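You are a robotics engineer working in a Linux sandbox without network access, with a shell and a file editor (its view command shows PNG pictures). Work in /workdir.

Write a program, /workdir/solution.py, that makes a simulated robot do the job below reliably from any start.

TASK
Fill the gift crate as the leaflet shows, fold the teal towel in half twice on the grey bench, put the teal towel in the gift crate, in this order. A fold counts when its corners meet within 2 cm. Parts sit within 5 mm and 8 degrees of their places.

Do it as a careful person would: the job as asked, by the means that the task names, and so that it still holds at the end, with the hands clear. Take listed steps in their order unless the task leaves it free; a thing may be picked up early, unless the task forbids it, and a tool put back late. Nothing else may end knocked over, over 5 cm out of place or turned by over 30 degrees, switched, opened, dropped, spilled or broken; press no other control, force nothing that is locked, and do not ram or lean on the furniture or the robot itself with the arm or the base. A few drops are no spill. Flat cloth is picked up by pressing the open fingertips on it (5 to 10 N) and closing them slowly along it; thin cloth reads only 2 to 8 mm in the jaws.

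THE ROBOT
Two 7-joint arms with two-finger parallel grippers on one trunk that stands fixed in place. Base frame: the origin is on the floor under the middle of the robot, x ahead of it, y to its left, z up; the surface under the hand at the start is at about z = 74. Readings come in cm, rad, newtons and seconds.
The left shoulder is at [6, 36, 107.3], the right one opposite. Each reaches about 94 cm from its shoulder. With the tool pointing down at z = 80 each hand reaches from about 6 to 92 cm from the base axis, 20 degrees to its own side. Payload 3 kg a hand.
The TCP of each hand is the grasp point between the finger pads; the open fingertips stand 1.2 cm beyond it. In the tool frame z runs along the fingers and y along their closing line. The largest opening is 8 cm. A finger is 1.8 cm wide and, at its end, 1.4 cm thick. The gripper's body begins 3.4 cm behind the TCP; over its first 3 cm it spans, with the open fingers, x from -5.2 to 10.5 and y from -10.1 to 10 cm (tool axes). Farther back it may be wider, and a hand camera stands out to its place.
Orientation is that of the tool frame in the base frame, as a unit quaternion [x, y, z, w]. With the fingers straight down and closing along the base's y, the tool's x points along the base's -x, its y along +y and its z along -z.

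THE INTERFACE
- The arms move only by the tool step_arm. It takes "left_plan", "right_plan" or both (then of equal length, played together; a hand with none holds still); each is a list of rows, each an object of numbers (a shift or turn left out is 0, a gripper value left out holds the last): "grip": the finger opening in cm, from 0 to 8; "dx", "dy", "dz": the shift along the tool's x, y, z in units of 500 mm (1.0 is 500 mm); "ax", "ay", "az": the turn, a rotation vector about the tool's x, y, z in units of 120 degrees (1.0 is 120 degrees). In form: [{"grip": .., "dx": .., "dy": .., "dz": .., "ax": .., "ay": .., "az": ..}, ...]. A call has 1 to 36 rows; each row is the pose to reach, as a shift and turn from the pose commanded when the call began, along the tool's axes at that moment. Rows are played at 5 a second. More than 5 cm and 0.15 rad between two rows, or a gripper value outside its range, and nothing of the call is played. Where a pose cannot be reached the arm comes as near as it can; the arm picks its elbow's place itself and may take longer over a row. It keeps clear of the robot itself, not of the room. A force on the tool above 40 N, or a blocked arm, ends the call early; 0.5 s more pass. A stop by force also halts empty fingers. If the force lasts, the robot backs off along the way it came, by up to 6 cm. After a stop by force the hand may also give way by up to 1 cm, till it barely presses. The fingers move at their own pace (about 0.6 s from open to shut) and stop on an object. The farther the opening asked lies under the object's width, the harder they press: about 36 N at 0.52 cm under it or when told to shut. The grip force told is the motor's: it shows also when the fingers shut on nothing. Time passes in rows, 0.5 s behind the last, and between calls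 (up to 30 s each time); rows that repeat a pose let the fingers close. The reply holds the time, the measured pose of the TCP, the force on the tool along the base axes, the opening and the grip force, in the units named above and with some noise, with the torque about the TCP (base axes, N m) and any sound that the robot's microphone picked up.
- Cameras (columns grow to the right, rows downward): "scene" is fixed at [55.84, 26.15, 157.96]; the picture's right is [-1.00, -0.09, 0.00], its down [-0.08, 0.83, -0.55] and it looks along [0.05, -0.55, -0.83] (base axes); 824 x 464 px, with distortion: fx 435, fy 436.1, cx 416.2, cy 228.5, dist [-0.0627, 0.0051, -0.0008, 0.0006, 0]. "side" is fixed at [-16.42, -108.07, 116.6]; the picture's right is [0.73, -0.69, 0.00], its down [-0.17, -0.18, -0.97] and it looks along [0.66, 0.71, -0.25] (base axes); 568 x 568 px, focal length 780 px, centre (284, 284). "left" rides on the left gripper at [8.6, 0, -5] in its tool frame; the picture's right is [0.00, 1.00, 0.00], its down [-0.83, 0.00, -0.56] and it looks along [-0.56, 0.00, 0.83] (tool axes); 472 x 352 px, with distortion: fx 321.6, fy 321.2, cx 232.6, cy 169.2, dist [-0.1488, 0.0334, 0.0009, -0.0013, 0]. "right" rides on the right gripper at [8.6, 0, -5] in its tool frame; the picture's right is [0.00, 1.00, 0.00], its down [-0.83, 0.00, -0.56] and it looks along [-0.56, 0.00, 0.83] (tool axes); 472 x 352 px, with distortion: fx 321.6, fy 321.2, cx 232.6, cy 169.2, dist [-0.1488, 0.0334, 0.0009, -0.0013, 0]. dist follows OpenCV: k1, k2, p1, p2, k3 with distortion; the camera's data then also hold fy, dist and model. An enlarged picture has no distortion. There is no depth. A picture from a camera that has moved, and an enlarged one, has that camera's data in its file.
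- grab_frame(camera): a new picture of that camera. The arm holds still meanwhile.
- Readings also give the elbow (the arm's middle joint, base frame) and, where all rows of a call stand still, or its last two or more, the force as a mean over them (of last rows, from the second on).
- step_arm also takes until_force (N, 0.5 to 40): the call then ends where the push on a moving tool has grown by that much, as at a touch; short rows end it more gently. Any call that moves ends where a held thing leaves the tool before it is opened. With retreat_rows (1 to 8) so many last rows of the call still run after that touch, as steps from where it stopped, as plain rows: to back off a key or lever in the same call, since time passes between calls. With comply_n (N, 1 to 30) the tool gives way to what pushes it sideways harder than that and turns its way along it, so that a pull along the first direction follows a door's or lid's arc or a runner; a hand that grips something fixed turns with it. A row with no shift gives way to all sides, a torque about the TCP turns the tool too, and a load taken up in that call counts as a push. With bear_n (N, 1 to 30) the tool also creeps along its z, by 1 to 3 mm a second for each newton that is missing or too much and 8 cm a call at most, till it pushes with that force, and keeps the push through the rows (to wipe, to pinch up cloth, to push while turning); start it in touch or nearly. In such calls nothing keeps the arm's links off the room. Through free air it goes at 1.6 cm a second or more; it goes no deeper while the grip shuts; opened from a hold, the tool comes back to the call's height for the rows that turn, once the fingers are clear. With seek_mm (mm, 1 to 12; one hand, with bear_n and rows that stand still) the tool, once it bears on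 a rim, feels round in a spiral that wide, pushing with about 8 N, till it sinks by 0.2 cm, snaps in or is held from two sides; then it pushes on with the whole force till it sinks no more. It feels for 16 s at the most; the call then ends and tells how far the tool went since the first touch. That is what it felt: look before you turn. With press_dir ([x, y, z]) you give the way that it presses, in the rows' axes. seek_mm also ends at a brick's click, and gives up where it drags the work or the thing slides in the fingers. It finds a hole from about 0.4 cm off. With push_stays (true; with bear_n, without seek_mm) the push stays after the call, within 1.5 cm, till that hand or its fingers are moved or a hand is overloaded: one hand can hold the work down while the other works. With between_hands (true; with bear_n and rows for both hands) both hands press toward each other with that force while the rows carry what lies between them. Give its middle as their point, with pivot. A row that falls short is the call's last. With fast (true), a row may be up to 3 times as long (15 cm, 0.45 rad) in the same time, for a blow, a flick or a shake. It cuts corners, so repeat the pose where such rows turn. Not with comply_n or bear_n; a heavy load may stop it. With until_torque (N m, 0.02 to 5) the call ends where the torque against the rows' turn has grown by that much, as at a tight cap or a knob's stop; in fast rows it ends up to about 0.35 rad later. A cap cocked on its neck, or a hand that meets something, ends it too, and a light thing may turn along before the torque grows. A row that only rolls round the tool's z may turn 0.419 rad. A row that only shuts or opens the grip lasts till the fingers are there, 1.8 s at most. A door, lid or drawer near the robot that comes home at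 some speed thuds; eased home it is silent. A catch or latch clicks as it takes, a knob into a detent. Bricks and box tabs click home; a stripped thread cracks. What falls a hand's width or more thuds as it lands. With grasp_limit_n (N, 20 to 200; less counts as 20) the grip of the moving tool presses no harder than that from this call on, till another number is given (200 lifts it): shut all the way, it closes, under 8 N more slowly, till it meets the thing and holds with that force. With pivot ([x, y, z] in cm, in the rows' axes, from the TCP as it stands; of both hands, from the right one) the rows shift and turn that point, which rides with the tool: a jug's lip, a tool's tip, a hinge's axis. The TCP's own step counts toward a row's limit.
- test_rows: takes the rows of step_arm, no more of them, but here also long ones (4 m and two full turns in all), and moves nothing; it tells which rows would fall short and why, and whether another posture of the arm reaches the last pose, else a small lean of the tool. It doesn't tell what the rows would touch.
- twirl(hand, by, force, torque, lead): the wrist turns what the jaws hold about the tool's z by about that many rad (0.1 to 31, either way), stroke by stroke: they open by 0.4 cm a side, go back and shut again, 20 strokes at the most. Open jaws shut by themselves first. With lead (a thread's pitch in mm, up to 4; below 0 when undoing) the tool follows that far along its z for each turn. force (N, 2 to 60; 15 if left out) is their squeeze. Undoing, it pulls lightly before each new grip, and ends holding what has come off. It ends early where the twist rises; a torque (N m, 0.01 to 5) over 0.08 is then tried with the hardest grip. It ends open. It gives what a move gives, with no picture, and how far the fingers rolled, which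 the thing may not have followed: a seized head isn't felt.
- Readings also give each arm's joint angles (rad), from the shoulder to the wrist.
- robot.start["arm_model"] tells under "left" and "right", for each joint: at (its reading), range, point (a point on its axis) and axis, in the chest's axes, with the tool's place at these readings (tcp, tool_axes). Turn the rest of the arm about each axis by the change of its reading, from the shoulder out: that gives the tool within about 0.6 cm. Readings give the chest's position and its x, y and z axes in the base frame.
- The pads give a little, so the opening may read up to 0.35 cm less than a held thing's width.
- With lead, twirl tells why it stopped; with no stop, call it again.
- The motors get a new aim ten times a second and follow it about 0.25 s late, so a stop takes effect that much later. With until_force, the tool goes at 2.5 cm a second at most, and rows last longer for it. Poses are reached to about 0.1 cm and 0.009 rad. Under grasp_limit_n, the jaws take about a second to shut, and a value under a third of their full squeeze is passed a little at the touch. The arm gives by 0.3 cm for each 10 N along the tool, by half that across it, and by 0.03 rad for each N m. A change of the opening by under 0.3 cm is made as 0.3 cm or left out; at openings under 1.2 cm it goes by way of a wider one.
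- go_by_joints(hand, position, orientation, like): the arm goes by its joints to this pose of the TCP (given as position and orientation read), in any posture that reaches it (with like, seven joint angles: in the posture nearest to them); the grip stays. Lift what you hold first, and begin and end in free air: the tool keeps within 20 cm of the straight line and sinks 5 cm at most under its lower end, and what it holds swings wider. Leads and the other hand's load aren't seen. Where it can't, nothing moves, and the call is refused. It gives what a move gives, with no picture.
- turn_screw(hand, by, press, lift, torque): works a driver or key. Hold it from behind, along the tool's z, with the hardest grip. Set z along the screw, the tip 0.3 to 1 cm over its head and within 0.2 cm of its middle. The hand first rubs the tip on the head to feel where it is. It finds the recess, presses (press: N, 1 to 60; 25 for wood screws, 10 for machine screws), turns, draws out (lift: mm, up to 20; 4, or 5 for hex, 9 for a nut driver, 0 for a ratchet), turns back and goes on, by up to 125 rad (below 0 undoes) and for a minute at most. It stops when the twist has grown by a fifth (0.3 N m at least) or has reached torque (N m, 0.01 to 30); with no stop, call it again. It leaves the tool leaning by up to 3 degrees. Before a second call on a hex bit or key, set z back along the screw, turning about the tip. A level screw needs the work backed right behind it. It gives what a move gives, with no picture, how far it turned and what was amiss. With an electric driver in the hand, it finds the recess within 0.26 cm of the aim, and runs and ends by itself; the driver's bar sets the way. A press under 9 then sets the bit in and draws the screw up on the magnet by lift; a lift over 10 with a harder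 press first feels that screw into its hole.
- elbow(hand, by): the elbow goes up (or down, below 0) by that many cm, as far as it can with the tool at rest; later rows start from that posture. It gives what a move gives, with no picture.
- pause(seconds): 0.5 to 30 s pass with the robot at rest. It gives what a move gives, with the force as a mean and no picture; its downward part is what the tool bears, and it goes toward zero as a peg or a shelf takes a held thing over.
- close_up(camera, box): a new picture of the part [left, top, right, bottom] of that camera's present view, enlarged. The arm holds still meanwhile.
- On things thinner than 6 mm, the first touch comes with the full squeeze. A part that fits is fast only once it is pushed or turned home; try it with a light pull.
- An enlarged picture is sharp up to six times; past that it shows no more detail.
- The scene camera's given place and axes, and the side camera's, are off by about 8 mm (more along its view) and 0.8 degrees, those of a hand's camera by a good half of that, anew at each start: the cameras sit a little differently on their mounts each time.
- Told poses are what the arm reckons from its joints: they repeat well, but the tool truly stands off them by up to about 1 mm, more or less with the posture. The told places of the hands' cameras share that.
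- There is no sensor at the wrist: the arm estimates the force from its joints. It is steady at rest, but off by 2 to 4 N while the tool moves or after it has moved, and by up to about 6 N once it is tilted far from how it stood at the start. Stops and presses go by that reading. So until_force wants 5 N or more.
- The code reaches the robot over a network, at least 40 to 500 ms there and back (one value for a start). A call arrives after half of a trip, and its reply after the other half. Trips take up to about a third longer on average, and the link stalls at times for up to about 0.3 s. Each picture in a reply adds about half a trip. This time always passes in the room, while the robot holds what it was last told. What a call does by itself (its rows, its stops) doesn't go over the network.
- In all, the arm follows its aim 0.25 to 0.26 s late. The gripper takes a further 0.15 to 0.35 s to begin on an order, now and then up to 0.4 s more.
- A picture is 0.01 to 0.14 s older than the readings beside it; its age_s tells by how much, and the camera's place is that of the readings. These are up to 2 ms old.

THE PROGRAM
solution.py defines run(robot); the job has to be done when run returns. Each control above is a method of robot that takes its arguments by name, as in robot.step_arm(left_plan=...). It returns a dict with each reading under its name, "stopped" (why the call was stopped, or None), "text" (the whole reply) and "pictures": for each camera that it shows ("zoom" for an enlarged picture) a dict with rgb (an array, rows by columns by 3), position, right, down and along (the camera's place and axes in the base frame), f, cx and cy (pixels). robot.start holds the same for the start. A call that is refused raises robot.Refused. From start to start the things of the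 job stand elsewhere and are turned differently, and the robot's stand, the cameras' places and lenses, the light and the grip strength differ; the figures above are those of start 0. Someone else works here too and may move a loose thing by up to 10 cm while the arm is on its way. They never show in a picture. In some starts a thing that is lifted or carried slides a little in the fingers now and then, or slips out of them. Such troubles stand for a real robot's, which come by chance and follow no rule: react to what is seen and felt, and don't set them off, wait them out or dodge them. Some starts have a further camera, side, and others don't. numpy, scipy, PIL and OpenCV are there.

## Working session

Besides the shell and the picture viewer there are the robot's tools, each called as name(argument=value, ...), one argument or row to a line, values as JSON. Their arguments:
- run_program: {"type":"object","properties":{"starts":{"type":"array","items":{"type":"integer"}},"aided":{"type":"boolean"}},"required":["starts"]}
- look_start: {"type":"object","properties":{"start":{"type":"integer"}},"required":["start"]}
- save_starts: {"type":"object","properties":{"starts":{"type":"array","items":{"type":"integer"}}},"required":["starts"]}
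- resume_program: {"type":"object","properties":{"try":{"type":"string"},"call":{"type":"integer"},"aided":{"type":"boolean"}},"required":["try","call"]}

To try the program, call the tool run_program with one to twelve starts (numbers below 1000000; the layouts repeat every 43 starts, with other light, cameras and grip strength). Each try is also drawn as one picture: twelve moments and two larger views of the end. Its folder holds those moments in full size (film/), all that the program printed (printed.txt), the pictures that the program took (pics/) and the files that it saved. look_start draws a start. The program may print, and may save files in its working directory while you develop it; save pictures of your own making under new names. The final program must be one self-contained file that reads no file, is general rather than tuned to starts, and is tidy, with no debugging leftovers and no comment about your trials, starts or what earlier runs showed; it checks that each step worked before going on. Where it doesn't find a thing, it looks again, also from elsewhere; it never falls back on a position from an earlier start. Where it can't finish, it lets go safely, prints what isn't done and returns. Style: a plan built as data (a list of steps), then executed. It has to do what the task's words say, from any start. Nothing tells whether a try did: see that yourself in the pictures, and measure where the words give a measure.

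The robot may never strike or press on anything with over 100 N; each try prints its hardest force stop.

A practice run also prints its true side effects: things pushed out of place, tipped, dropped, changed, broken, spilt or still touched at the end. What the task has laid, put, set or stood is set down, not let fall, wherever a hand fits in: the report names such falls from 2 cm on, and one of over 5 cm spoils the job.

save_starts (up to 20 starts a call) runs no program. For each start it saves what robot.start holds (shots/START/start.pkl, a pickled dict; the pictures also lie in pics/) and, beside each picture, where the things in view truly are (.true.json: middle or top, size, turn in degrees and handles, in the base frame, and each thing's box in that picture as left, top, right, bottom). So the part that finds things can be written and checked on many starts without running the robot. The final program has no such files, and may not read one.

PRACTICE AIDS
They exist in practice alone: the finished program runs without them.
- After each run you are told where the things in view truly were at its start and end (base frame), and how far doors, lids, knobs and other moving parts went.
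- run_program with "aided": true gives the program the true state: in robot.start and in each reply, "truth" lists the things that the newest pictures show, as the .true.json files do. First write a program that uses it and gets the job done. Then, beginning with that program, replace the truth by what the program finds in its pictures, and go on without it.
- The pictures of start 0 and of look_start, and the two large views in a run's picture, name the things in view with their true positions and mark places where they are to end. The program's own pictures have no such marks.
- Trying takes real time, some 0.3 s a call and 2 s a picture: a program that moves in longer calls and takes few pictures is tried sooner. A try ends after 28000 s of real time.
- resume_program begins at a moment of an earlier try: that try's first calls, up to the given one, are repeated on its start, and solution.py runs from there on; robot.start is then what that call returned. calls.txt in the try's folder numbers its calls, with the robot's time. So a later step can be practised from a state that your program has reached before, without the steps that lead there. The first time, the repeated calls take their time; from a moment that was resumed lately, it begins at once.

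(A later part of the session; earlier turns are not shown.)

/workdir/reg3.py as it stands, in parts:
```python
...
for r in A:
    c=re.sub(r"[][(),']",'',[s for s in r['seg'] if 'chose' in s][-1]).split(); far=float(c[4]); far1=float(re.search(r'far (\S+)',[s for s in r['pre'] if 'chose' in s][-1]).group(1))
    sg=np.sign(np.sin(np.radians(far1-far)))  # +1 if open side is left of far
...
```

```bash
cd /workdir && grep -e site -e 'R F1' -e sight -e unseen -e drift -e 'R s[1-4]' -e 'far ' -e 'pinch' -e STOP runs/072_start71/trace.txt | cut -d' ' -f2- | sed "s/[][(),']//g; s/  */ /g" | grep -A12 -e site -e 'chose.* l .* r .*drag' | cut -c1-120 | head -48; echo; grep -B14 "cannot be taken where" runs/072_start52/trace.txt runs/072_start60/trace.txt -h | grep -v -e q3 -e elbow -e 'R F2' | cut -c1-170
```

```text
site 18. 40. 0 front 47.98 -25.2 -1.0 True True
pinch left 0.44 76.02 0 6 -26 right 0.65 75.86 6 -6 106
pinch left 0.49 75.49 0 0 -131 right 0.39 75.47 0 0 -4
pinch left 0.68 75.72 0 0 -113 right 0.47 75.76 0 0 17
pinch left 0.65 75.54 0 -6 -106 right 0.73 75.62 0 0 32
pinch left 0.42 75.52 0 0 -119 right 0.42 75.48 0 0 10
chose 3.2 far -3 l -1 24 0 -3 r 1 12 6 -3 drag 8
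chose 3.5 far -4 l -1 12 0 -3 r 1 12 12 -3 drag 4
sight 0.02 -0.25
pinch left 0.65 75.46 0 0 -80 right 0.65 75.44 0 0 51
sight 0.12 0.62
drift 0.22
R F1 -0.8 -1.65 0.6 1.57 1.0 1.3
chose 1.4 far -93 l 1 18 6 -92 drag 0
sight 0.07
pinch left 0.73 75.87 0 6 8
R s1 25.55 5.3 23.87 4.44 -1.49 5.88 -1.73 3.97 2.8 2.2 0.73
sight -0.08
R s2 25.55 5.3 23.87 4.44 19.83 5.5 15.52 3.06 10.2 8.3 0.52
drift 1.07
--
chose 3.3 far -3 l -1 24 0 -3 r 1 12 12 -3 drag 8
chose 3.3 far -4 l -1 24 0 -3 r 1 12 12 -3 drag 8
sight 0.02 0.07
pinch left 0.47 75.51 0 0 -83 right 0.42 75.49 0 0 49
sight 0.07 -0.88
drift -0.10
R F1 -0.75 0.96 1.74 -0.6 1.4 3.0
chose 0.1 far 88 l -1 24 0 87 drag 0
sight 0.47
pinch left 0.78 75.67 0 0 26
R s1 25.15 7.71 26.04 6.99 -2.39 5.81 -1.73 4.09 3.3 0.4 0.78
sight -0.38
R s2 25.15 7.71 26.04 6.99 19.64 7.23 17.59 4.77 10.6 7.9 0.7
drift 0.00
--
chose 3.8 far -1 l -1 24 0 -1 r 1 12 12 -1 drag 8
chose 3.7 far -1 l -1 24 0 0 r 1 12 12 0 drag 8
sight -0.03 0.07
pinch left 0.6 75.52 0 0 -82 right 0.39 75.47 0 0 50
sight 0.07 1.02
drift 0.67
R F1 1.5 1.1 -1.0 0.6 2.0 1.2
chose 0.1 far 88 l -1 24 0 87 drag 0
sight 0.32
pinch left 0.83 75.71 0 0 27
R s1 23.83 4.95 25.01 6.47 -2.27 5.0 -3.66 4.38 3.0 0.6 0.83
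sight -0.33

778|1584 chose 0.1 shove [('r', 1, 0, 0, 266)] 
788|1613   SHOVED 176/176 [-3.45  0.11]
796|1628 see L4 area 211 [14.64 15.52] gap 1.2 open 0.26 top 77.1 LOG 102
798|1630 see L4 area 211 [14.65 15.53] gap 1.2 open 0.26 top 77.1 LOG 103
813|1645 SPREAD est 1.45 true 1.33   LOG 107
820|1656   RELOCATED crate
823|1664 see L4 area 211 [14.61 15.52] gap 1.2 open 0.26 top 77.1 LOG 110
823|1664 no option
823|1664 SPOILED the folded towel cannot be taken where it lies
--
578|1105 see L4 area 219 [15.13 15.31] gap 0.9 open 0.28 top 77.4 LOG 75
578|1105 chose 0.2 shove [('l', 1, 0, 0, -43)] 
587|1130   SHOVED -178/-178 [-2.49 -0.24]
592|1137 see L4 area 206 [14.59 15.29] gap 1.1 open 0.27 top 77.1 LOG 76
594|1138 see L4 area 206 [14.62 15.38] gap 1.2 open 0.27 top 77.1 LOG 77
607|1151 SPREAD est 1.69 true 1.90   LOG 81
615|1163   RELOCATED crate
618|1170 see L4 area 206 [14.62 15.31] gap 1.2 open 0.27 top 77.1 LOG 84
618|1170 no option
618|1170 SPOILED the folded towel cannot be taken where it lies
```

```bash
cd /workdir && ls && wc -l src/*.py && cat build.sh && cat src/i_fold.py
```

```text
all2.py
bak
bias.py
build.sh
chain.py
col.py
col2.py
dev
ds.py
ed.py
f1.py
geo0.py
geo1.py
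geo2.py
held.py
land.py
last.sh
log.pkl
lp.py
lv.py
mk.sh
mklab.py
mock.py
mont.py
mp.py
off.py
pics
pk.py
qs.py
rec.py
reg.py
reg1.py
reg3.py
res.py
runs
shots
solution.py
src
st.py
st2.py
start0
sums.py
t_c.py
t_cal.py
t_f.py
t_g.py
t_h.py
t_i.py
t_j.py
t_k.py
t_l.py
t_m.py
t_n.py
t_p.py
t_s.py
t_u.py
t_v.py
t_w.py
tr.py
tr.sh
trace.txt
tt.sh
tv.py
v
var.sh
zm.py
zm2.py
zm3.py
zv.py
   303 src/a_core.py
   383 src/b_sight.py
   211 src/c_arms.py
   273 src/d_world.py
   385 src/e_pack.py
   202 src/f_cloth.py
   236 src/g_nip.py
   224 src/h_towel.py
   235 src/i_fold.py
    34 src/z_run.py
  2486 total
#!/bin/bash
cd /workdir; cat src/*.py "$@" > solution.py; python -m pyflakes solution.py 2>/dev/null | head; python -c "import solution"
# ---------------------------------------------------------------- folding the towel and putting it away

# Folding: the share of the way across, and the height of the fingertips.
FOLD_PATH = ((0.0, 2.8), (0.15, 6.8), (0.5, 12.0), (0.8, 8.0))
BEYOND = {1: 0.35, 2: 1.1}                  # layers: how much farther than the mirror image the fingers go
SKEW = 0.85                                 # the second fold pushes its inner layer out, so the first sets it back
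OFF_CENTRE = 1.0                            # several layers are held this much nearer to their loose corners
# Drawing the folded towel over the crate's wall: how far the fingertips are short of their last place, and their height.
STOW_PATH = ((22.0, 3.5), (18.0, 8.0), (11.0, 8.0), (6.0, 7.2), (2.5, 4.8), (0.0, 2.2))
# How far apart the loose corners may be seen to lie on the bench, where they have yet to stand the carrying, and in the crate.
MOST_SPREAD = {0.0: 1.75, CRATE_FLOOR: 2.0}
# A hand takes an edge so far aside of the point that lies at this share of its length.
Hold = namedtuple("Hold", "share aside")


def see_sheet(world, layers, floor=0.0):
    """The towel's outline with its corners set exactly, if it lies as a neat rectangle of so many layers."""
    outline, view = see_towel(world, layers, floor)
    if not outline.is_neat(layers):
        raise Spoiled(f"the towel does not lie neatly in {layers} layers")
    seen = [seen_corner(view, outline.corners, k, layers, floor) for k in range(4)]
    outline.corners = np.array([rough if corner is None else corner for rough, corner in zip(outline.corners, seen)])
    return outline


def outward(corners, k):
    """The outward direction of the side that begins at this corner."""
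    return normal_of(unit(corners[(k + 1) % 4] - corners[k % 4]))


def on_free_bench(world, points, margin=2.5):
    x, y, _ = apply(invert(world.front), [lifted(point, 0) for point in points]).T
    return x.min() > margin and y.min() > 13.5 and y.max() < 62


def fold_stops(corners, k, hold, layers, drag):
    """The stops that take this side to the opposite one, after pulling the towel some way along."""
    out, far = outward(corners, k), outward(corners, k + 2)
    taken, met = (1 - hold.share) * corners[[k, k - 1]] + hold.share * corners[[k - 3, k - 2]]
    pin = taken - FLAP[layers] * out - hold.aside * normal_of(out)
    landing = met + (BEYOND[layers] - FLAP[layers]) * far + hold.aside * normal_of(far) + drag * out
    start = pin + drag * out
    stops = [Stop(lifted(pin, 0.4 * layers), bearing(out), TAKE), Stop(lifted(pin, 2.0), bearing(out), SET)]
    stops += [Stop(lifted(start + (landing - start) * share, z), bearing(out), SWING) for share, z in FOLD_PATH]
    return stops + [Stop(lifted(landing + back * out, 0.8 + 0.8 * layers + z), bearing(far), LAND, -1)
                    for back, z in ((1.2, 2.2), (0.0, 0.0))]


def fold_holds(world, corners, layers, open_side):
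    """The sides that can be folded over, with the hands' holds."""
    for k in range(4):
        along = -normal_of(outward(corners, k))
        if layers == 1:
            for way in (1, -1):
                if way * along @ world.site[:2, 1] < 0.6:
                    yield k, dict(zip(HANDS, [Hold(0, INSET), Hold(1, -INSET)][::way]))
        elif abs(along @ open_side) > 0.7 and (world.skew is None or outward(corners, k) @ world.skew < 0):
            for hand in HANDS:
                yield k, {hand: Hold(0.5, OFF_CENTRE * np.sign(along @ open_side))}


def fold_options(world, corners, layers, open_side):
    """The ways to fold the towel, each with its corners afterwards and the direction of its open side."""
    for (k, holds), drag in product(fold_holds(world, corners, layers, open_side), (0, 4, 8, 12)):
        out = outward(corners, k)
        folded = corners + drag * out
        for near, far in ((k, k - 1), ((k + 1) % 4, (k + 2) % 4)):
            folded[near] = (folded[near] + folded[far]) / 2
        if not on_free_bench(world, folded):
            continue
        cost = drag / 3 + (1 + out @ world.site[:2, 0] if layers == 1 else (1 + out @ world.front[:2, 1]) / 2)
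        stops = {hand: fold_stops(corners, k, hold, layers, drag) for hand, hold in holds.items()}
        yield Option(cost, stops, (folded, outward(corners, k + 2)))


def sight_edge(views, stops, edge, layers):
    """How the hands must shift for the towel's edge to be so far beyond their stops, or None if it is not near."""
    shifts = {}
    for hand, stop in stops.items():
        out = heading(stop.out)
        spot = stop.tip[:2] + edge * out
        shift = edge_shift(views, spot - 2 * normal_of(out), spot + 2 * normal_of(out), out, layers, 0.0)
        if shift is None:
            return None
        shifts[hand] = shift * out
    return shifts


def sight_drift(views, corners, far, layers):
    """How far the towel's far end is seen to have drifted sideways from these corners."""
    drifts = []
    for corner in sorted(corners, key=lambda corner: -corner @ far)[:2]:
        out = normal_of(far) * np.sign((corner - corners.mean(0)) @ normal_of(far))
        shift = edge_shift(views, corner - 1.5 * far, corner - 5 * far, out, layers, 0.0)
        drifts += [shift * out] if shift is not None and abs(shift) < 1.5 else []
    return np.mean(drifts, axis=0) if drifts else np.zeros(2)


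def take_edge(world, option, layers):
    """Pinches all layers at the option's first stops; returns its strokes, shifted to where the edge was, or None."""
    arms = world.arms
    if not hover(world, at_stop(option.strokes, 0)):
        return None
    shifts = sight_edge([world.look(hand) for hand in option.stops], at_stop(option.stops, 0), FLAP[layers], layers)
    if not shifts:
        return None
    strokes = {hand: [nip.moved(shifts[hand]) for nip in nips] for hand, nips in option.strokes.items()}
    nips = at_stop(strokes, 0)
    if pinch(arms, nips, layers):
        return strokes
    release(arms, nips)
    return None


def skews_for(world, relief, fold):
    """How each hand sets the top layer askew in the first fold, to suit the easiest second fold."""
    (folded, far), world.skew = fold.details, None
    across = normal_of(far)
    longer = folded + 1.5 * np.outer(np.sign((folded - folded.mean(0)) @ across), across)
    second = choose(world, relief, fold_options(world, longer, 2, far), 2, False)
    world.skew = SKEW * (second.details[1] if second else across)
    return {hand: world.skew + SKEW / 2 * far * np.sign((stops[-1].tip[:2] - folded.mean(0)) @ world.skew)
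            for hand, stops in fold.stops.items()}


def fold_towel(world, layers):
    """Folds the towel, which lies in so many layers, in half."""
    arms = world.arms
    for _ in range(4):
        corners, relief = see_sheet(world, layers).corners, Relief(world, None, 12)
        fold = choose(world, relief, fold_options(world, corners, layers, world.open_sides.get(1)), layers)
        if fold is None:
            raise Spoiled("the towel cannot be folded where it lies")
        skews = skews_for(world, relief, fold) if layers == 1 else dict.fromkeys(HANDS, np.zeros(2))
        strokes = take_edge(world, fold, layers)
        if strokes is None:
            continue
        swing = {hand: nips[1:4] + [nip.moved(share * skews[hand]) for nip, (share, _) in zip(nips[4:], FOLD_PATH[2:])]
                 for hand, nips in strokes.items()}
        if carry(arms, swing, 2.0):
            views = [world.look(hand) for hand in strokes]
            shifts = sight_edge(views, at_stop(fold.stops, -1), FLAP[layers] - BEYOND[layers], layers)
            drift = sight_drift(views, *fold.details, layers)
            landing = {hand: [nip.moved(skews[hand] + drift + (shifts[hand] if shifts else 0)) for nip in nips[-2:]]
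                       for hand, nips in (fold.strokes if shifts else strokes).items()}
            if carry(arms, landing, 1.5):
                release(arms, at_stop(landing, -1))
                world.towel_spot, world.open_sides[layers] = fold.details[0].mean(0), fold.details[1]
                return
        put_down(world, strokes)
    raise Spoiled("the towel's edge cannot be taken")


def check_corners(world, floor=0.0):
    """Measures from close by how well the four loose corners meet."""
    corners, relief = see_sheet(world, 4, floor).corners, Relief(world, None, 12)
    sides = [max((outward(corners, k) for k in range(4)), key=side.dot) for side in world.open_sides.values()]
    way = bearing(-sides[0] - sides[1])
    corner = standing(max(corners, key=(sides[0] + sides[1]).dot), BENCH_Z + floor, way + 135)
    looks = [(way, (88, 78)), (way, (63, 70, 55))] + [(way + aside, (27, 35, 45)) for aside in (-35, 35) if not floor]
    views = [enlarged_view(world, relief, apply(corner, (-1.6, -1.6, 1.2)), *look) for look in looks]
    if any(views[:2]):
        spread = corner_spread(corner, views[0], views[1] or views[0], *views[2:])
        if spread > MOST_SPREAD[floor]:
            raise Spoiled(f"the towel's corners lie {spread:.1f} cm apart")


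def to_bay(world, corners):
    """The number of the folded towel's spine, the bearing at which it enters the bay, and the motion that takes it there."""
    k = min(range(4), key=lambda k: outward(corners, k) @ world.open_sides[2])
    way = yaw_of(world.crate.pose) + (90 if world.crate.pose[:2, 0] @ world.front[:2, 0] < 0 else -90)
    bay = apply(world.crate.pose, (*BAY.mean(0), 0))[:2] - 0.4 * heading(way)
    return k, way, Motion(corners.mean(0), wrap(way - bearing(outward(corners, k))), bay)


def line_up_towel(world):
    """Pushes the folded towel to the crate's side with its spine foremost, since a long pull would fan its layers out."""
    world.park(other(world.packer))
    world.relocate_crate(world.packer)
    for _ in range(4):
        outline = see_sheet(world, 4)
        _, way, (centre, turn, bay) = to_bay(world, outline.corners)
        goal = bay - np.clip((bay - centre) @ heading(way), 23, 29) * heading(way)
        if length(goal - centre) < 3 and abs(turn) < 8:
            return
        options = [option for share, cost in ((1.0, 0), (0.5, 4))
                   for option in shove_options(world, outline, Motion(centre, share * turn, goal), cost)]
        pushing = choose(world, Relief(world, None, 12), options, 4)
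        if pushing is None:
            return
        turning = about("z", shove(world, pushing))[:2, :2]
        world.open_sides = {fold: turning @ side for fold, side in world.open_sides.items()}


def stow_options(world, corners):
    """The ways to draw the folded towel into its bay by its spine."""
    k, way, motion = to_bay(world, corners)
    out = outward(corners, k)
    aside = OFF_CENTRE * np.sign(world.open_sides[1] @ normal_of(out)) * normal_of(out)
    pin = (corners[k] + corners[(k + 1) % 4]) / 2 - FLAP[4] * out + aside
    stops = [Stop(lifted(pin, 1.5), bearing(out), TAKE), Stop(lifted(pin, 3.5), bearing(out), SET)]
    stops += [Stop(lifted(motion.of(pin) - back * heading(way), CRATE_FLOOR + z), way, SWING if back else SET)
              for back, z in STOW_PATH]
    return [Option(0.0, {hand: stops}) for hand in HANDS if abs(motion.turn) < 40]


def stow_towel(world):
    """Carries the folded towel into the crate."""
    arms = world.arms
    world.park(other(world.packer))
    world.relocate_crate(world.packer)
    for _ in range(4):
        stowing = choose(world, Relief(world, None, 12), stow_options(world, see_sheet(world, 4).corners), 4)
        if stowing is None:
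            raise Spoiled("the folded towel cannot be taken where it lies")
        strokes = take_edge(world, stowing, 4)
        if strokes is None:
            continue
        (hand, raising), (_, lowering) = *strokes.items(), *stowing.strokes.items()
        if not (carry(arms, {hand: raising[1:2] + lowering[2:3]}, 1.5) and carry(arms, {hand: lowering[3:]}, 1.3)):
            put_down(world, [hand])
            raise Spoiled("the towel slipped on the way")
        release(arms, {hand: lowering[-1]}, FLAP[4])
        world.towel_spot = apply(world.crate.pose, (*BAY.mean(0), 0))[:2]
        return
    raise Spoiled("the folded towel cannot be taken")


def check_towel(world):
    corners = see_sheet(world, 4, CRATE_FLOOR).corners
    inside = apply(invert(world.crate.pose), [lifted(corner, 0) for corner in corners])[:, :2]
    if (inside < BAY[0] - 0.5).any() or (inside > BAY[1] + 0.5).any():
        raise Spoiled("the towel does not lie inside the crate")
```

```bash
cd /workdir && cat src/z_run.py && cat dev/towel.py dev/only.py dev/redo.py dev/hook.py
```

```text
# ---------------------------------------------------------------- the plan

Step = namedtuple("Step", "goal action arguments", defaults=[()])
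SPREAD = Step("spread the towel", spread_towel)
PLAN = [
    Step("find the things", World.survey),
    *(Step(f"put the {name} in its place", pack, (name,)) for name in PARTS),
    Step("check the filled crate", check_packing),
    Step("choose a place for folding", prepare_bench),
    SPREAD,
    Step("fold the towel in half", fold_towel, (1,)),
    Step("fold it in half again", fold_towel, (2,)),
    Step("push the towel to the crate's side", line_up_towel),
    Step("check that its corners meet", check_corners),
    Step("put the towel in the crate", stow_towel),
    Step("check that it lies inside", check_towel),
    Step("check that its corners still meet", check_corners, (CRATE_FLOOR,)),
]
FRESH_STARTS = 4


def run(robot):
    world, number, restarts = World(Arms(robot)), 0, 0
    while number < len(PLAN):
        try:
            PLAN[number].action(world, *PLAN[number].arguments)
            number += 1
        except (Spoiled, Failed, robot.Refused) as trouble:
            if not isinstance(trouble, Spoiled) or restarts == FRESH_STARTS:
                print(f"Stopped: {trouble}. Not done: " + "; ".join(step.goal for step in PLAN[number:]))
                break
            number, restarts = PLAN.index(SPREAD), restarts + 1
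    for hand in HANDS:
        world.park(hand)

# ---- towel hooks
def tw():
    t=TRUTH.get('teal towel')
    return (np.array(t['own_corners']),t['lies_open'],t['top_z']) if t else (np.zeros((4,3)),0,0)
def _see(r,w,layers=1,floor=0.):
    o=r[0]; C,op,top=tw(); LOG[-1].update(outline=o.points,layers=layers)
    say('see L%d'%layers,'area %.0f'%o.area,o.sides,'gap %.1f'%max(np.linalg.norm(o.points-c,axis=1).min() for c in o.corners),'open',op,'top',top,'LOG',len(LOG)-1)
_wrap(None,'see_towel',_see)
ID={}
def REC(tag,*x): say('R',tag,*np.round(np.concatenate([np.ravel(v) for v in x]),2))
def axes(w,n,c):
    u=max((outward(c,k) for k in range(4)),key=lambda o:o@w.open_sides[n]); v=-normal_of(u); return np.c_[u,v*(np.sign(v@w.open_sides[1]) if n==2 else 1)]
def _spread(r,corner,*views):
    C=tw()[0]; h=np.linalg.norm((C[:,None]-C)[...,:2],axis=2).max(); say('SPREAD est %.2f true %.2f'%(r,h),'CR'*bool(corner[2,3]>74.1),[v is not None for v in views].count(False) or '','LOG',len(LOG)-1)
    LOG[-1].update(zooms=[v and (v.picture,v.tool,v.camera.mount.copy(),v.camera.grey) for v in views],corner=corner,L=ID.get('L'))
_wrap(None,'corner_spread',_spread)
def _sheet(r,w,layers,floor=0.):
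    C,op,top=tw()
    if not TRUTH or layers==1 or 'top' not in ID: return
    if layers==2:
        A=axes(w,1,r.corners); A[:,1]*=np.sign(A[:,1]@w.skew); S=np.argsort(-C[:,:2]@A[:,1]); P=[sorted(p,key=lambda k:k in ID['top']) for p in (S[:2],S[2:])]
        REC('F1',*[(C[p[1],:2]-C[p[0],:2])@A for p in P],[C[p[1],2]-74 for p in P]); return
    S=C[ID['L']]; REC('CR' if floor else 'F2',np.linalg.norm((C[:,None]-C)[...,:2],axis=2).max(),(S[1:,:2]-S[0,:2])@axes(w,2,r.corners),S[:,2]-74-floor)
_wrap(None,'see_sheet',_sheet)
_wrap(None,'pinch',lambda r,a,n,l,c=0:say('pinch',[(h,a.width(h),round(float(a.pose(h)[2,3]),2),int(p.roll),int(p.pitch),int(twist(h,p.pose()))) for h,p in n.items()]))
_wrap(None,'stretch',lambda r,a,n:say('stretch %.1f'%length(n['left'].tip-n['right'].tip),r and round(r,1)))
def _ch(r,w,rl,o,layers=1,tested=True):
    if not tested: return
    if not r: say('no option'); return
    d=r.details; n=r.strokes
    say('chose %.1f'%r.cost,tuple(d) if isinstance(d,Lay) else 'shove' if isinstance(d,Motion) else 'floor 0.6' if d is None and layers==4 else ('far %.0f'%bearing(d[1]) if np.ndim(d[1]) else 'floor %.1f'%d[1]) if isinstance(d,tuple) else d,[(h[0],s[0].side,int(s[-1].roll),int(s[-1].pitch),int(r.stops[h][-1].out)) for h,s in n.items()],
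        'drag %.0f'%length(d[0].mean(0)-LOG[-1]['outline'].mean(0)-d[1]*7.4) if isinstance(d,tuple) and not isinstance(d,(Lay,Motion)) and np.ndim(d[1]) else '')
    LOG[-1].update(pins=[s[0].tip for s in n.values()])
_wrap(None,'choose',_ch)
_wrap(None,'shove',lambda r,w,o:say('  SHOVED %.0f/%.0f'%(r,o.details.turn),o.details.goal-o.details.pivot))
_wrap(Arms,'unwind',lambda r,a,h:a.is_wound(h) and say('  still wound',h),False)
_wrap(None,'sight_edge',lambda r,v,s,e,l:say('  unseen edge LOG',len(LOG)) if r is None else say('sight',[round(float(r[h]@heading(s[h].out)),2) for h in s]))
_wrap(None,'sight_drift',lambda r,v,c,f,l:say('drift %.2f'%(r@-normal_of(f))),False)
def snap(tag,a,nips):
    h=list(nips)[0]; CTX['w'].look(h); C=tw()[0][ID['L']]; n=ID['n'][h]
    REC(tag,(C[:,:2]-n.tip[:2])@ID['A'],C[2:,2]-74,a.width(h))
_pin=pinch
def pinch(a,nips,layers,*k):
    if TRUTH and 'fold_towel' in CTX['tag']:
        C=tw()[0]; d=np.min([np.linalg.norm(C-n.tip,axis=1) for n in nips.values()],0); near=np.argsort(d)
        if layers==1: ID['top']=list(near[:2])
        else:
            f=lambda p:sorted(p,key=lambda k:k in ID['top']); ID['L']=f(near[2:])+f(near[:2])[::-1]; n,=nips.values(); u=-heading(n.yaw+90*n.side)
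            ID['A']=np.c_[u,normal_of(u)*np.sign(normal_of(u)@CTX['w'].open_sides[1])]; ID['n']=nips; snap('s0',a,nips)
    r=_pin(a,nips,layers,*k)
    if TRUTH and 'fold_towel' in CTX['tag'] and layers==2: snap('s1',a,nips)
    return r
_sd=sight_drift
def sight_drift(v,c,f,layers):
    if TRUTH and layers==2: snap('s2',CTX['w'].arms,ID['n'])
    return _sd(v,c,f,layers)
_rel=release
def release(a,nips,opening=SWEEP):
    two=TRUTH and 'fold_towel' in CTX['tag'] and len(nips)==1
    if two: snap('s3',a,nips)
    _rel(a,nips,opening)
    if two: snap('s4',a,nips)
_wrap(None,'fold_towel')
PLAN=[s._replace(action=fold_towel) if s.action.__name__=='fold_towel' else s for s in PLAN]
def _noisy(f):
    def g(*a):
        try: return f(*a)
        except Spoiled as e: say('SPOILED',e); raise
    g.__name__=f.__name__; return g
PLAN=[s._replace(action=_noisy(s.action)) if s.action.__name__ in ('fold_towel','new','check_corners','stow_towel','check_towel','line_up_towel') else s for s in PLAN]
_wrap(None,'put_down',lambda r,w,h:say('  PUT DOWN'))
_wrap(None,'hover',lambda r,w,n:r or say('  no hover'))
_wrap(None,'hang_and_lay',lambda r,*a:say('  hung'))
_wrap(None,'carry',lambda r,a,s,*k:r or say('  carry failed',[a.width(h) for h in s]))
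def vary(w): pass
def _prep(w):
    vary(w)
    prepare_bench(w); s=invert(w.front)@w.site; say('site',s[:2,3],'%.0f'%yaw_of(s),'front',w.front[:2,3],'%.1f'%yaw_of(w.front),[c.calibrated for c in w.cameras.values()])
PLAN=[s._replace(action=_prep) if s.action is prepare_bench else s for s in PLAN]
PLAN=[s for s in PLAN if s.action not in (pack,check_packing)]; FRESH_STARTS=1
# force one redo: on the bench or in the crate
def _forced(f):
    def g(w,*a):
        f(w,*a)
        if not ID.get('forced') and bool(a)==(int(abs(w.crate.pose[0,3])*10)%3==0): ID['forced']=1; say('FORCED'); raise Spoiled('forced')
    return g
PLAN=[s._replace(action=_forced(s.action)) if s.action.__name__=='check_corners' else s for s in PLAN]; FRESH_STARTS=2


# ---- dev hook
import pickle,time,traceback
np.set_printoptions(suppress=True,precision=2,linewidth=170)
NAMES={'gift card':'gift card','hand cream jar':'hand cream jar','lotion bottle':'small lotion bottle','body wash bottle':'small body wash bottle','shampoo bottle':'small shampoo bottle','nail brush carton':'nail brush carton','scent roller':'scent roller','lip balm':'lip balm','soap carton':'guest soap carton','gift crate':'gift crate','holder':'toiletries holder'}
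TR=[];QL=[];LOG=[];TRUTH={};CTX={'t':0,'n':0,'tag':[]}
def say(*a): TR.append('%d|%.0f '%(CTX['n'],CTX['t'])+' '.join(str(x) for x in a))
def _wrap(owner,name,after=None,tag=True):
    g=globals(); old=getattr(owner,name) if owner else g[name]
    def new(*a,**k):
        if tag: CTX['tag'].append(name)
        try: r=old(*a,**k)
        finally:
            if tag: CTX['tag'].pop()
        if after: after(r,*a,**k)
        return r
    if owner: setattr(owner,name,new)
    else: g[name]=new
def _call(r,s,control,**k):
    CTX['n']+=1; CTX['t']=r.get('time',CTX['t'])
    for t in r.get('truth') or []:
        if 'top' not in t: TRUTH[t['name']]=t
    if r.get('stopped') and 'as much' not in r['stopped']: say('  STOP',CTX['tag'][-1:],r['stopped'][:110],*[(r[h+'_position'],r[h+'_elbow'],r[h+'_wrist_force']) for h in HANDS if h+'_plan' in k and 'seek_mm' not in k and 'left the' not in r['stopped']])
    if control=='elbow': say('  elbow',k['hand'])
    for h in HANDS:
        q=r.get(h+'_joint angles')
        if q: QL.append((CTX['n'],CTX['tag'][-1:],control,h,q,r[h+'_elbow'],s.pose(h)))
        if q and abs(q[2]-CTX.get(h,0))>.2 and max(abs(q[2]),abs(CTX.get(h,0)))>.65: CTX[h]=q[2]; say('  q3',h,'%.1f'%q[2],CTX['tag'][-1:],control[:2],'ey%.0f'%r[h+'_elbow'][1],'tw%.0f'%twist(h,s.pose(h)))
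    if 'out of reach' in r.get('text','') and control!='elbow': say('  SHORT',CTX['tag'][-1:])
    if 'seek_mm' in k: say('  SEEK',(r['stopped'] or '')[:80])
_wrap(Arms,'call',_call,False)
def _look(v,w,h): CTX['w']=w; LOG.append(dict(cam=h,tag='/'.join(CTX['tag']),pic=v.picture,T=dict(TRUTH),tool=v.tool,w=w.arms.width(h),t=CTX['t'],n=CTX['n'],mount=v.camera.mount.copy(),poses={b.name:b.pose.copy() for b in w.bodies()}))
_wrap(World,'look',_look,False)
def err(b):
    t=TRUTH.get(NAMES[b.name])
    return 'err %s tilt %.0f/%.0f'%(b.middle-t['centre'],tilt_of(b.pose),t['tilt']) if t and b.pose is not None else 'tilt %.0f'%tilt_of(b.pose) if b.pose is not None else None
def _plan(mv,w,rl,p,held=None,may=True):
    if mv.hold is not None:
        f=lambda F:'tw%d l%d'%(twist(w.packer,F@mv.hold),np.degrees(np.arccos(min(1,-(F@mv.hold)[2,2]))))
        say(p.name[:9],'c%.1f w%.1f'%(mv.cost,mv.width),mv.hold[:3,3]-UP*p.height,f(mv.start),f(mv.goal),('direct' if mv.direct else 'REST')+' REPLAN'*bool(held),'dz%.1f'%(mv.goal[2,3]-w.seat(p)[2,3]))
_wrap(None,'plan_move',_plan)
_wrap(World,'locate',lambda r,w,p:say('  LOCATED',p.name[:9],'crate xy',apply(invert(w.crate.pose),p.middle),'axis',p.pose[:3,2]@w.crate.pose[:3,:3],err(p),'packed'*(p.name in w.packed),'LOG',len(LOG)))
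_wrap(World,'relocate_crate',lambda r,w,h:say('  RELOCATED crate'))
_wrap(World,'confirm',lambda r,w,p,v:r or say('  unconfirmed',CTX['tag'][-1:],p.name[:9],err(p),'LOG',len(LOG)),False)
_wrap(World,'take_stock',lambda r,w:say('stock',w.packer,'worst',max((length(b.middle[:2]-TRUTH[NAMES[b.name]]['centre'][:2]),b.name) for b in w.bodies()) if TRUTH else ''))
_wrap(None,'measure_hold',lambda r,w,p,h,v:(length((r-h)[:3,3])>.4 or abs(r-h)[:3,:3].max()>.04) and say('  hold changed',(r-h)[:3,3],'%.0f deg'%(abs(r-h)[:3,:3].max()*57),err(p)))
_wrap(None,'bring',lambda r,w,rl,p,mv,h:r or say('  LOST',p.name[:9],w.arms.width(w.packer)))
_wrap(None,'pick_up',lambda r,w,p,mv:r is None and say('  not picked'))
_cr=Arms.can_reach
def can_reach(s,goals):
    r=_cr(s,goals)
    if not r: say('  cannot',s.robot.test_rows(**{h+'_plan':s.rows(s.pose(h),p) for h,p in s.paths(goals,shift=40.,turn=1.2).items()})['text'][:130].replace('\n',' '))
    return r
Arms.can_reach=can_reach
#EXTRA
_run=run
def run(robot):
    for t in robot.start.get('truth') or []:
        if 'top' not in t: TRUTH[t['name']]=t
    try: _run(robot)
    except Exception: say(traceback.format_exc()); print(traceback.format_exc()[-300:])
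    finally:
        say('end'); open('trace.txt','w').write('\n'.join(TR)+'\n'); pickle.dump(LOG,open('log.pkl','wb')); pickle.dump(QL,open('q.pkl','wb'))
```

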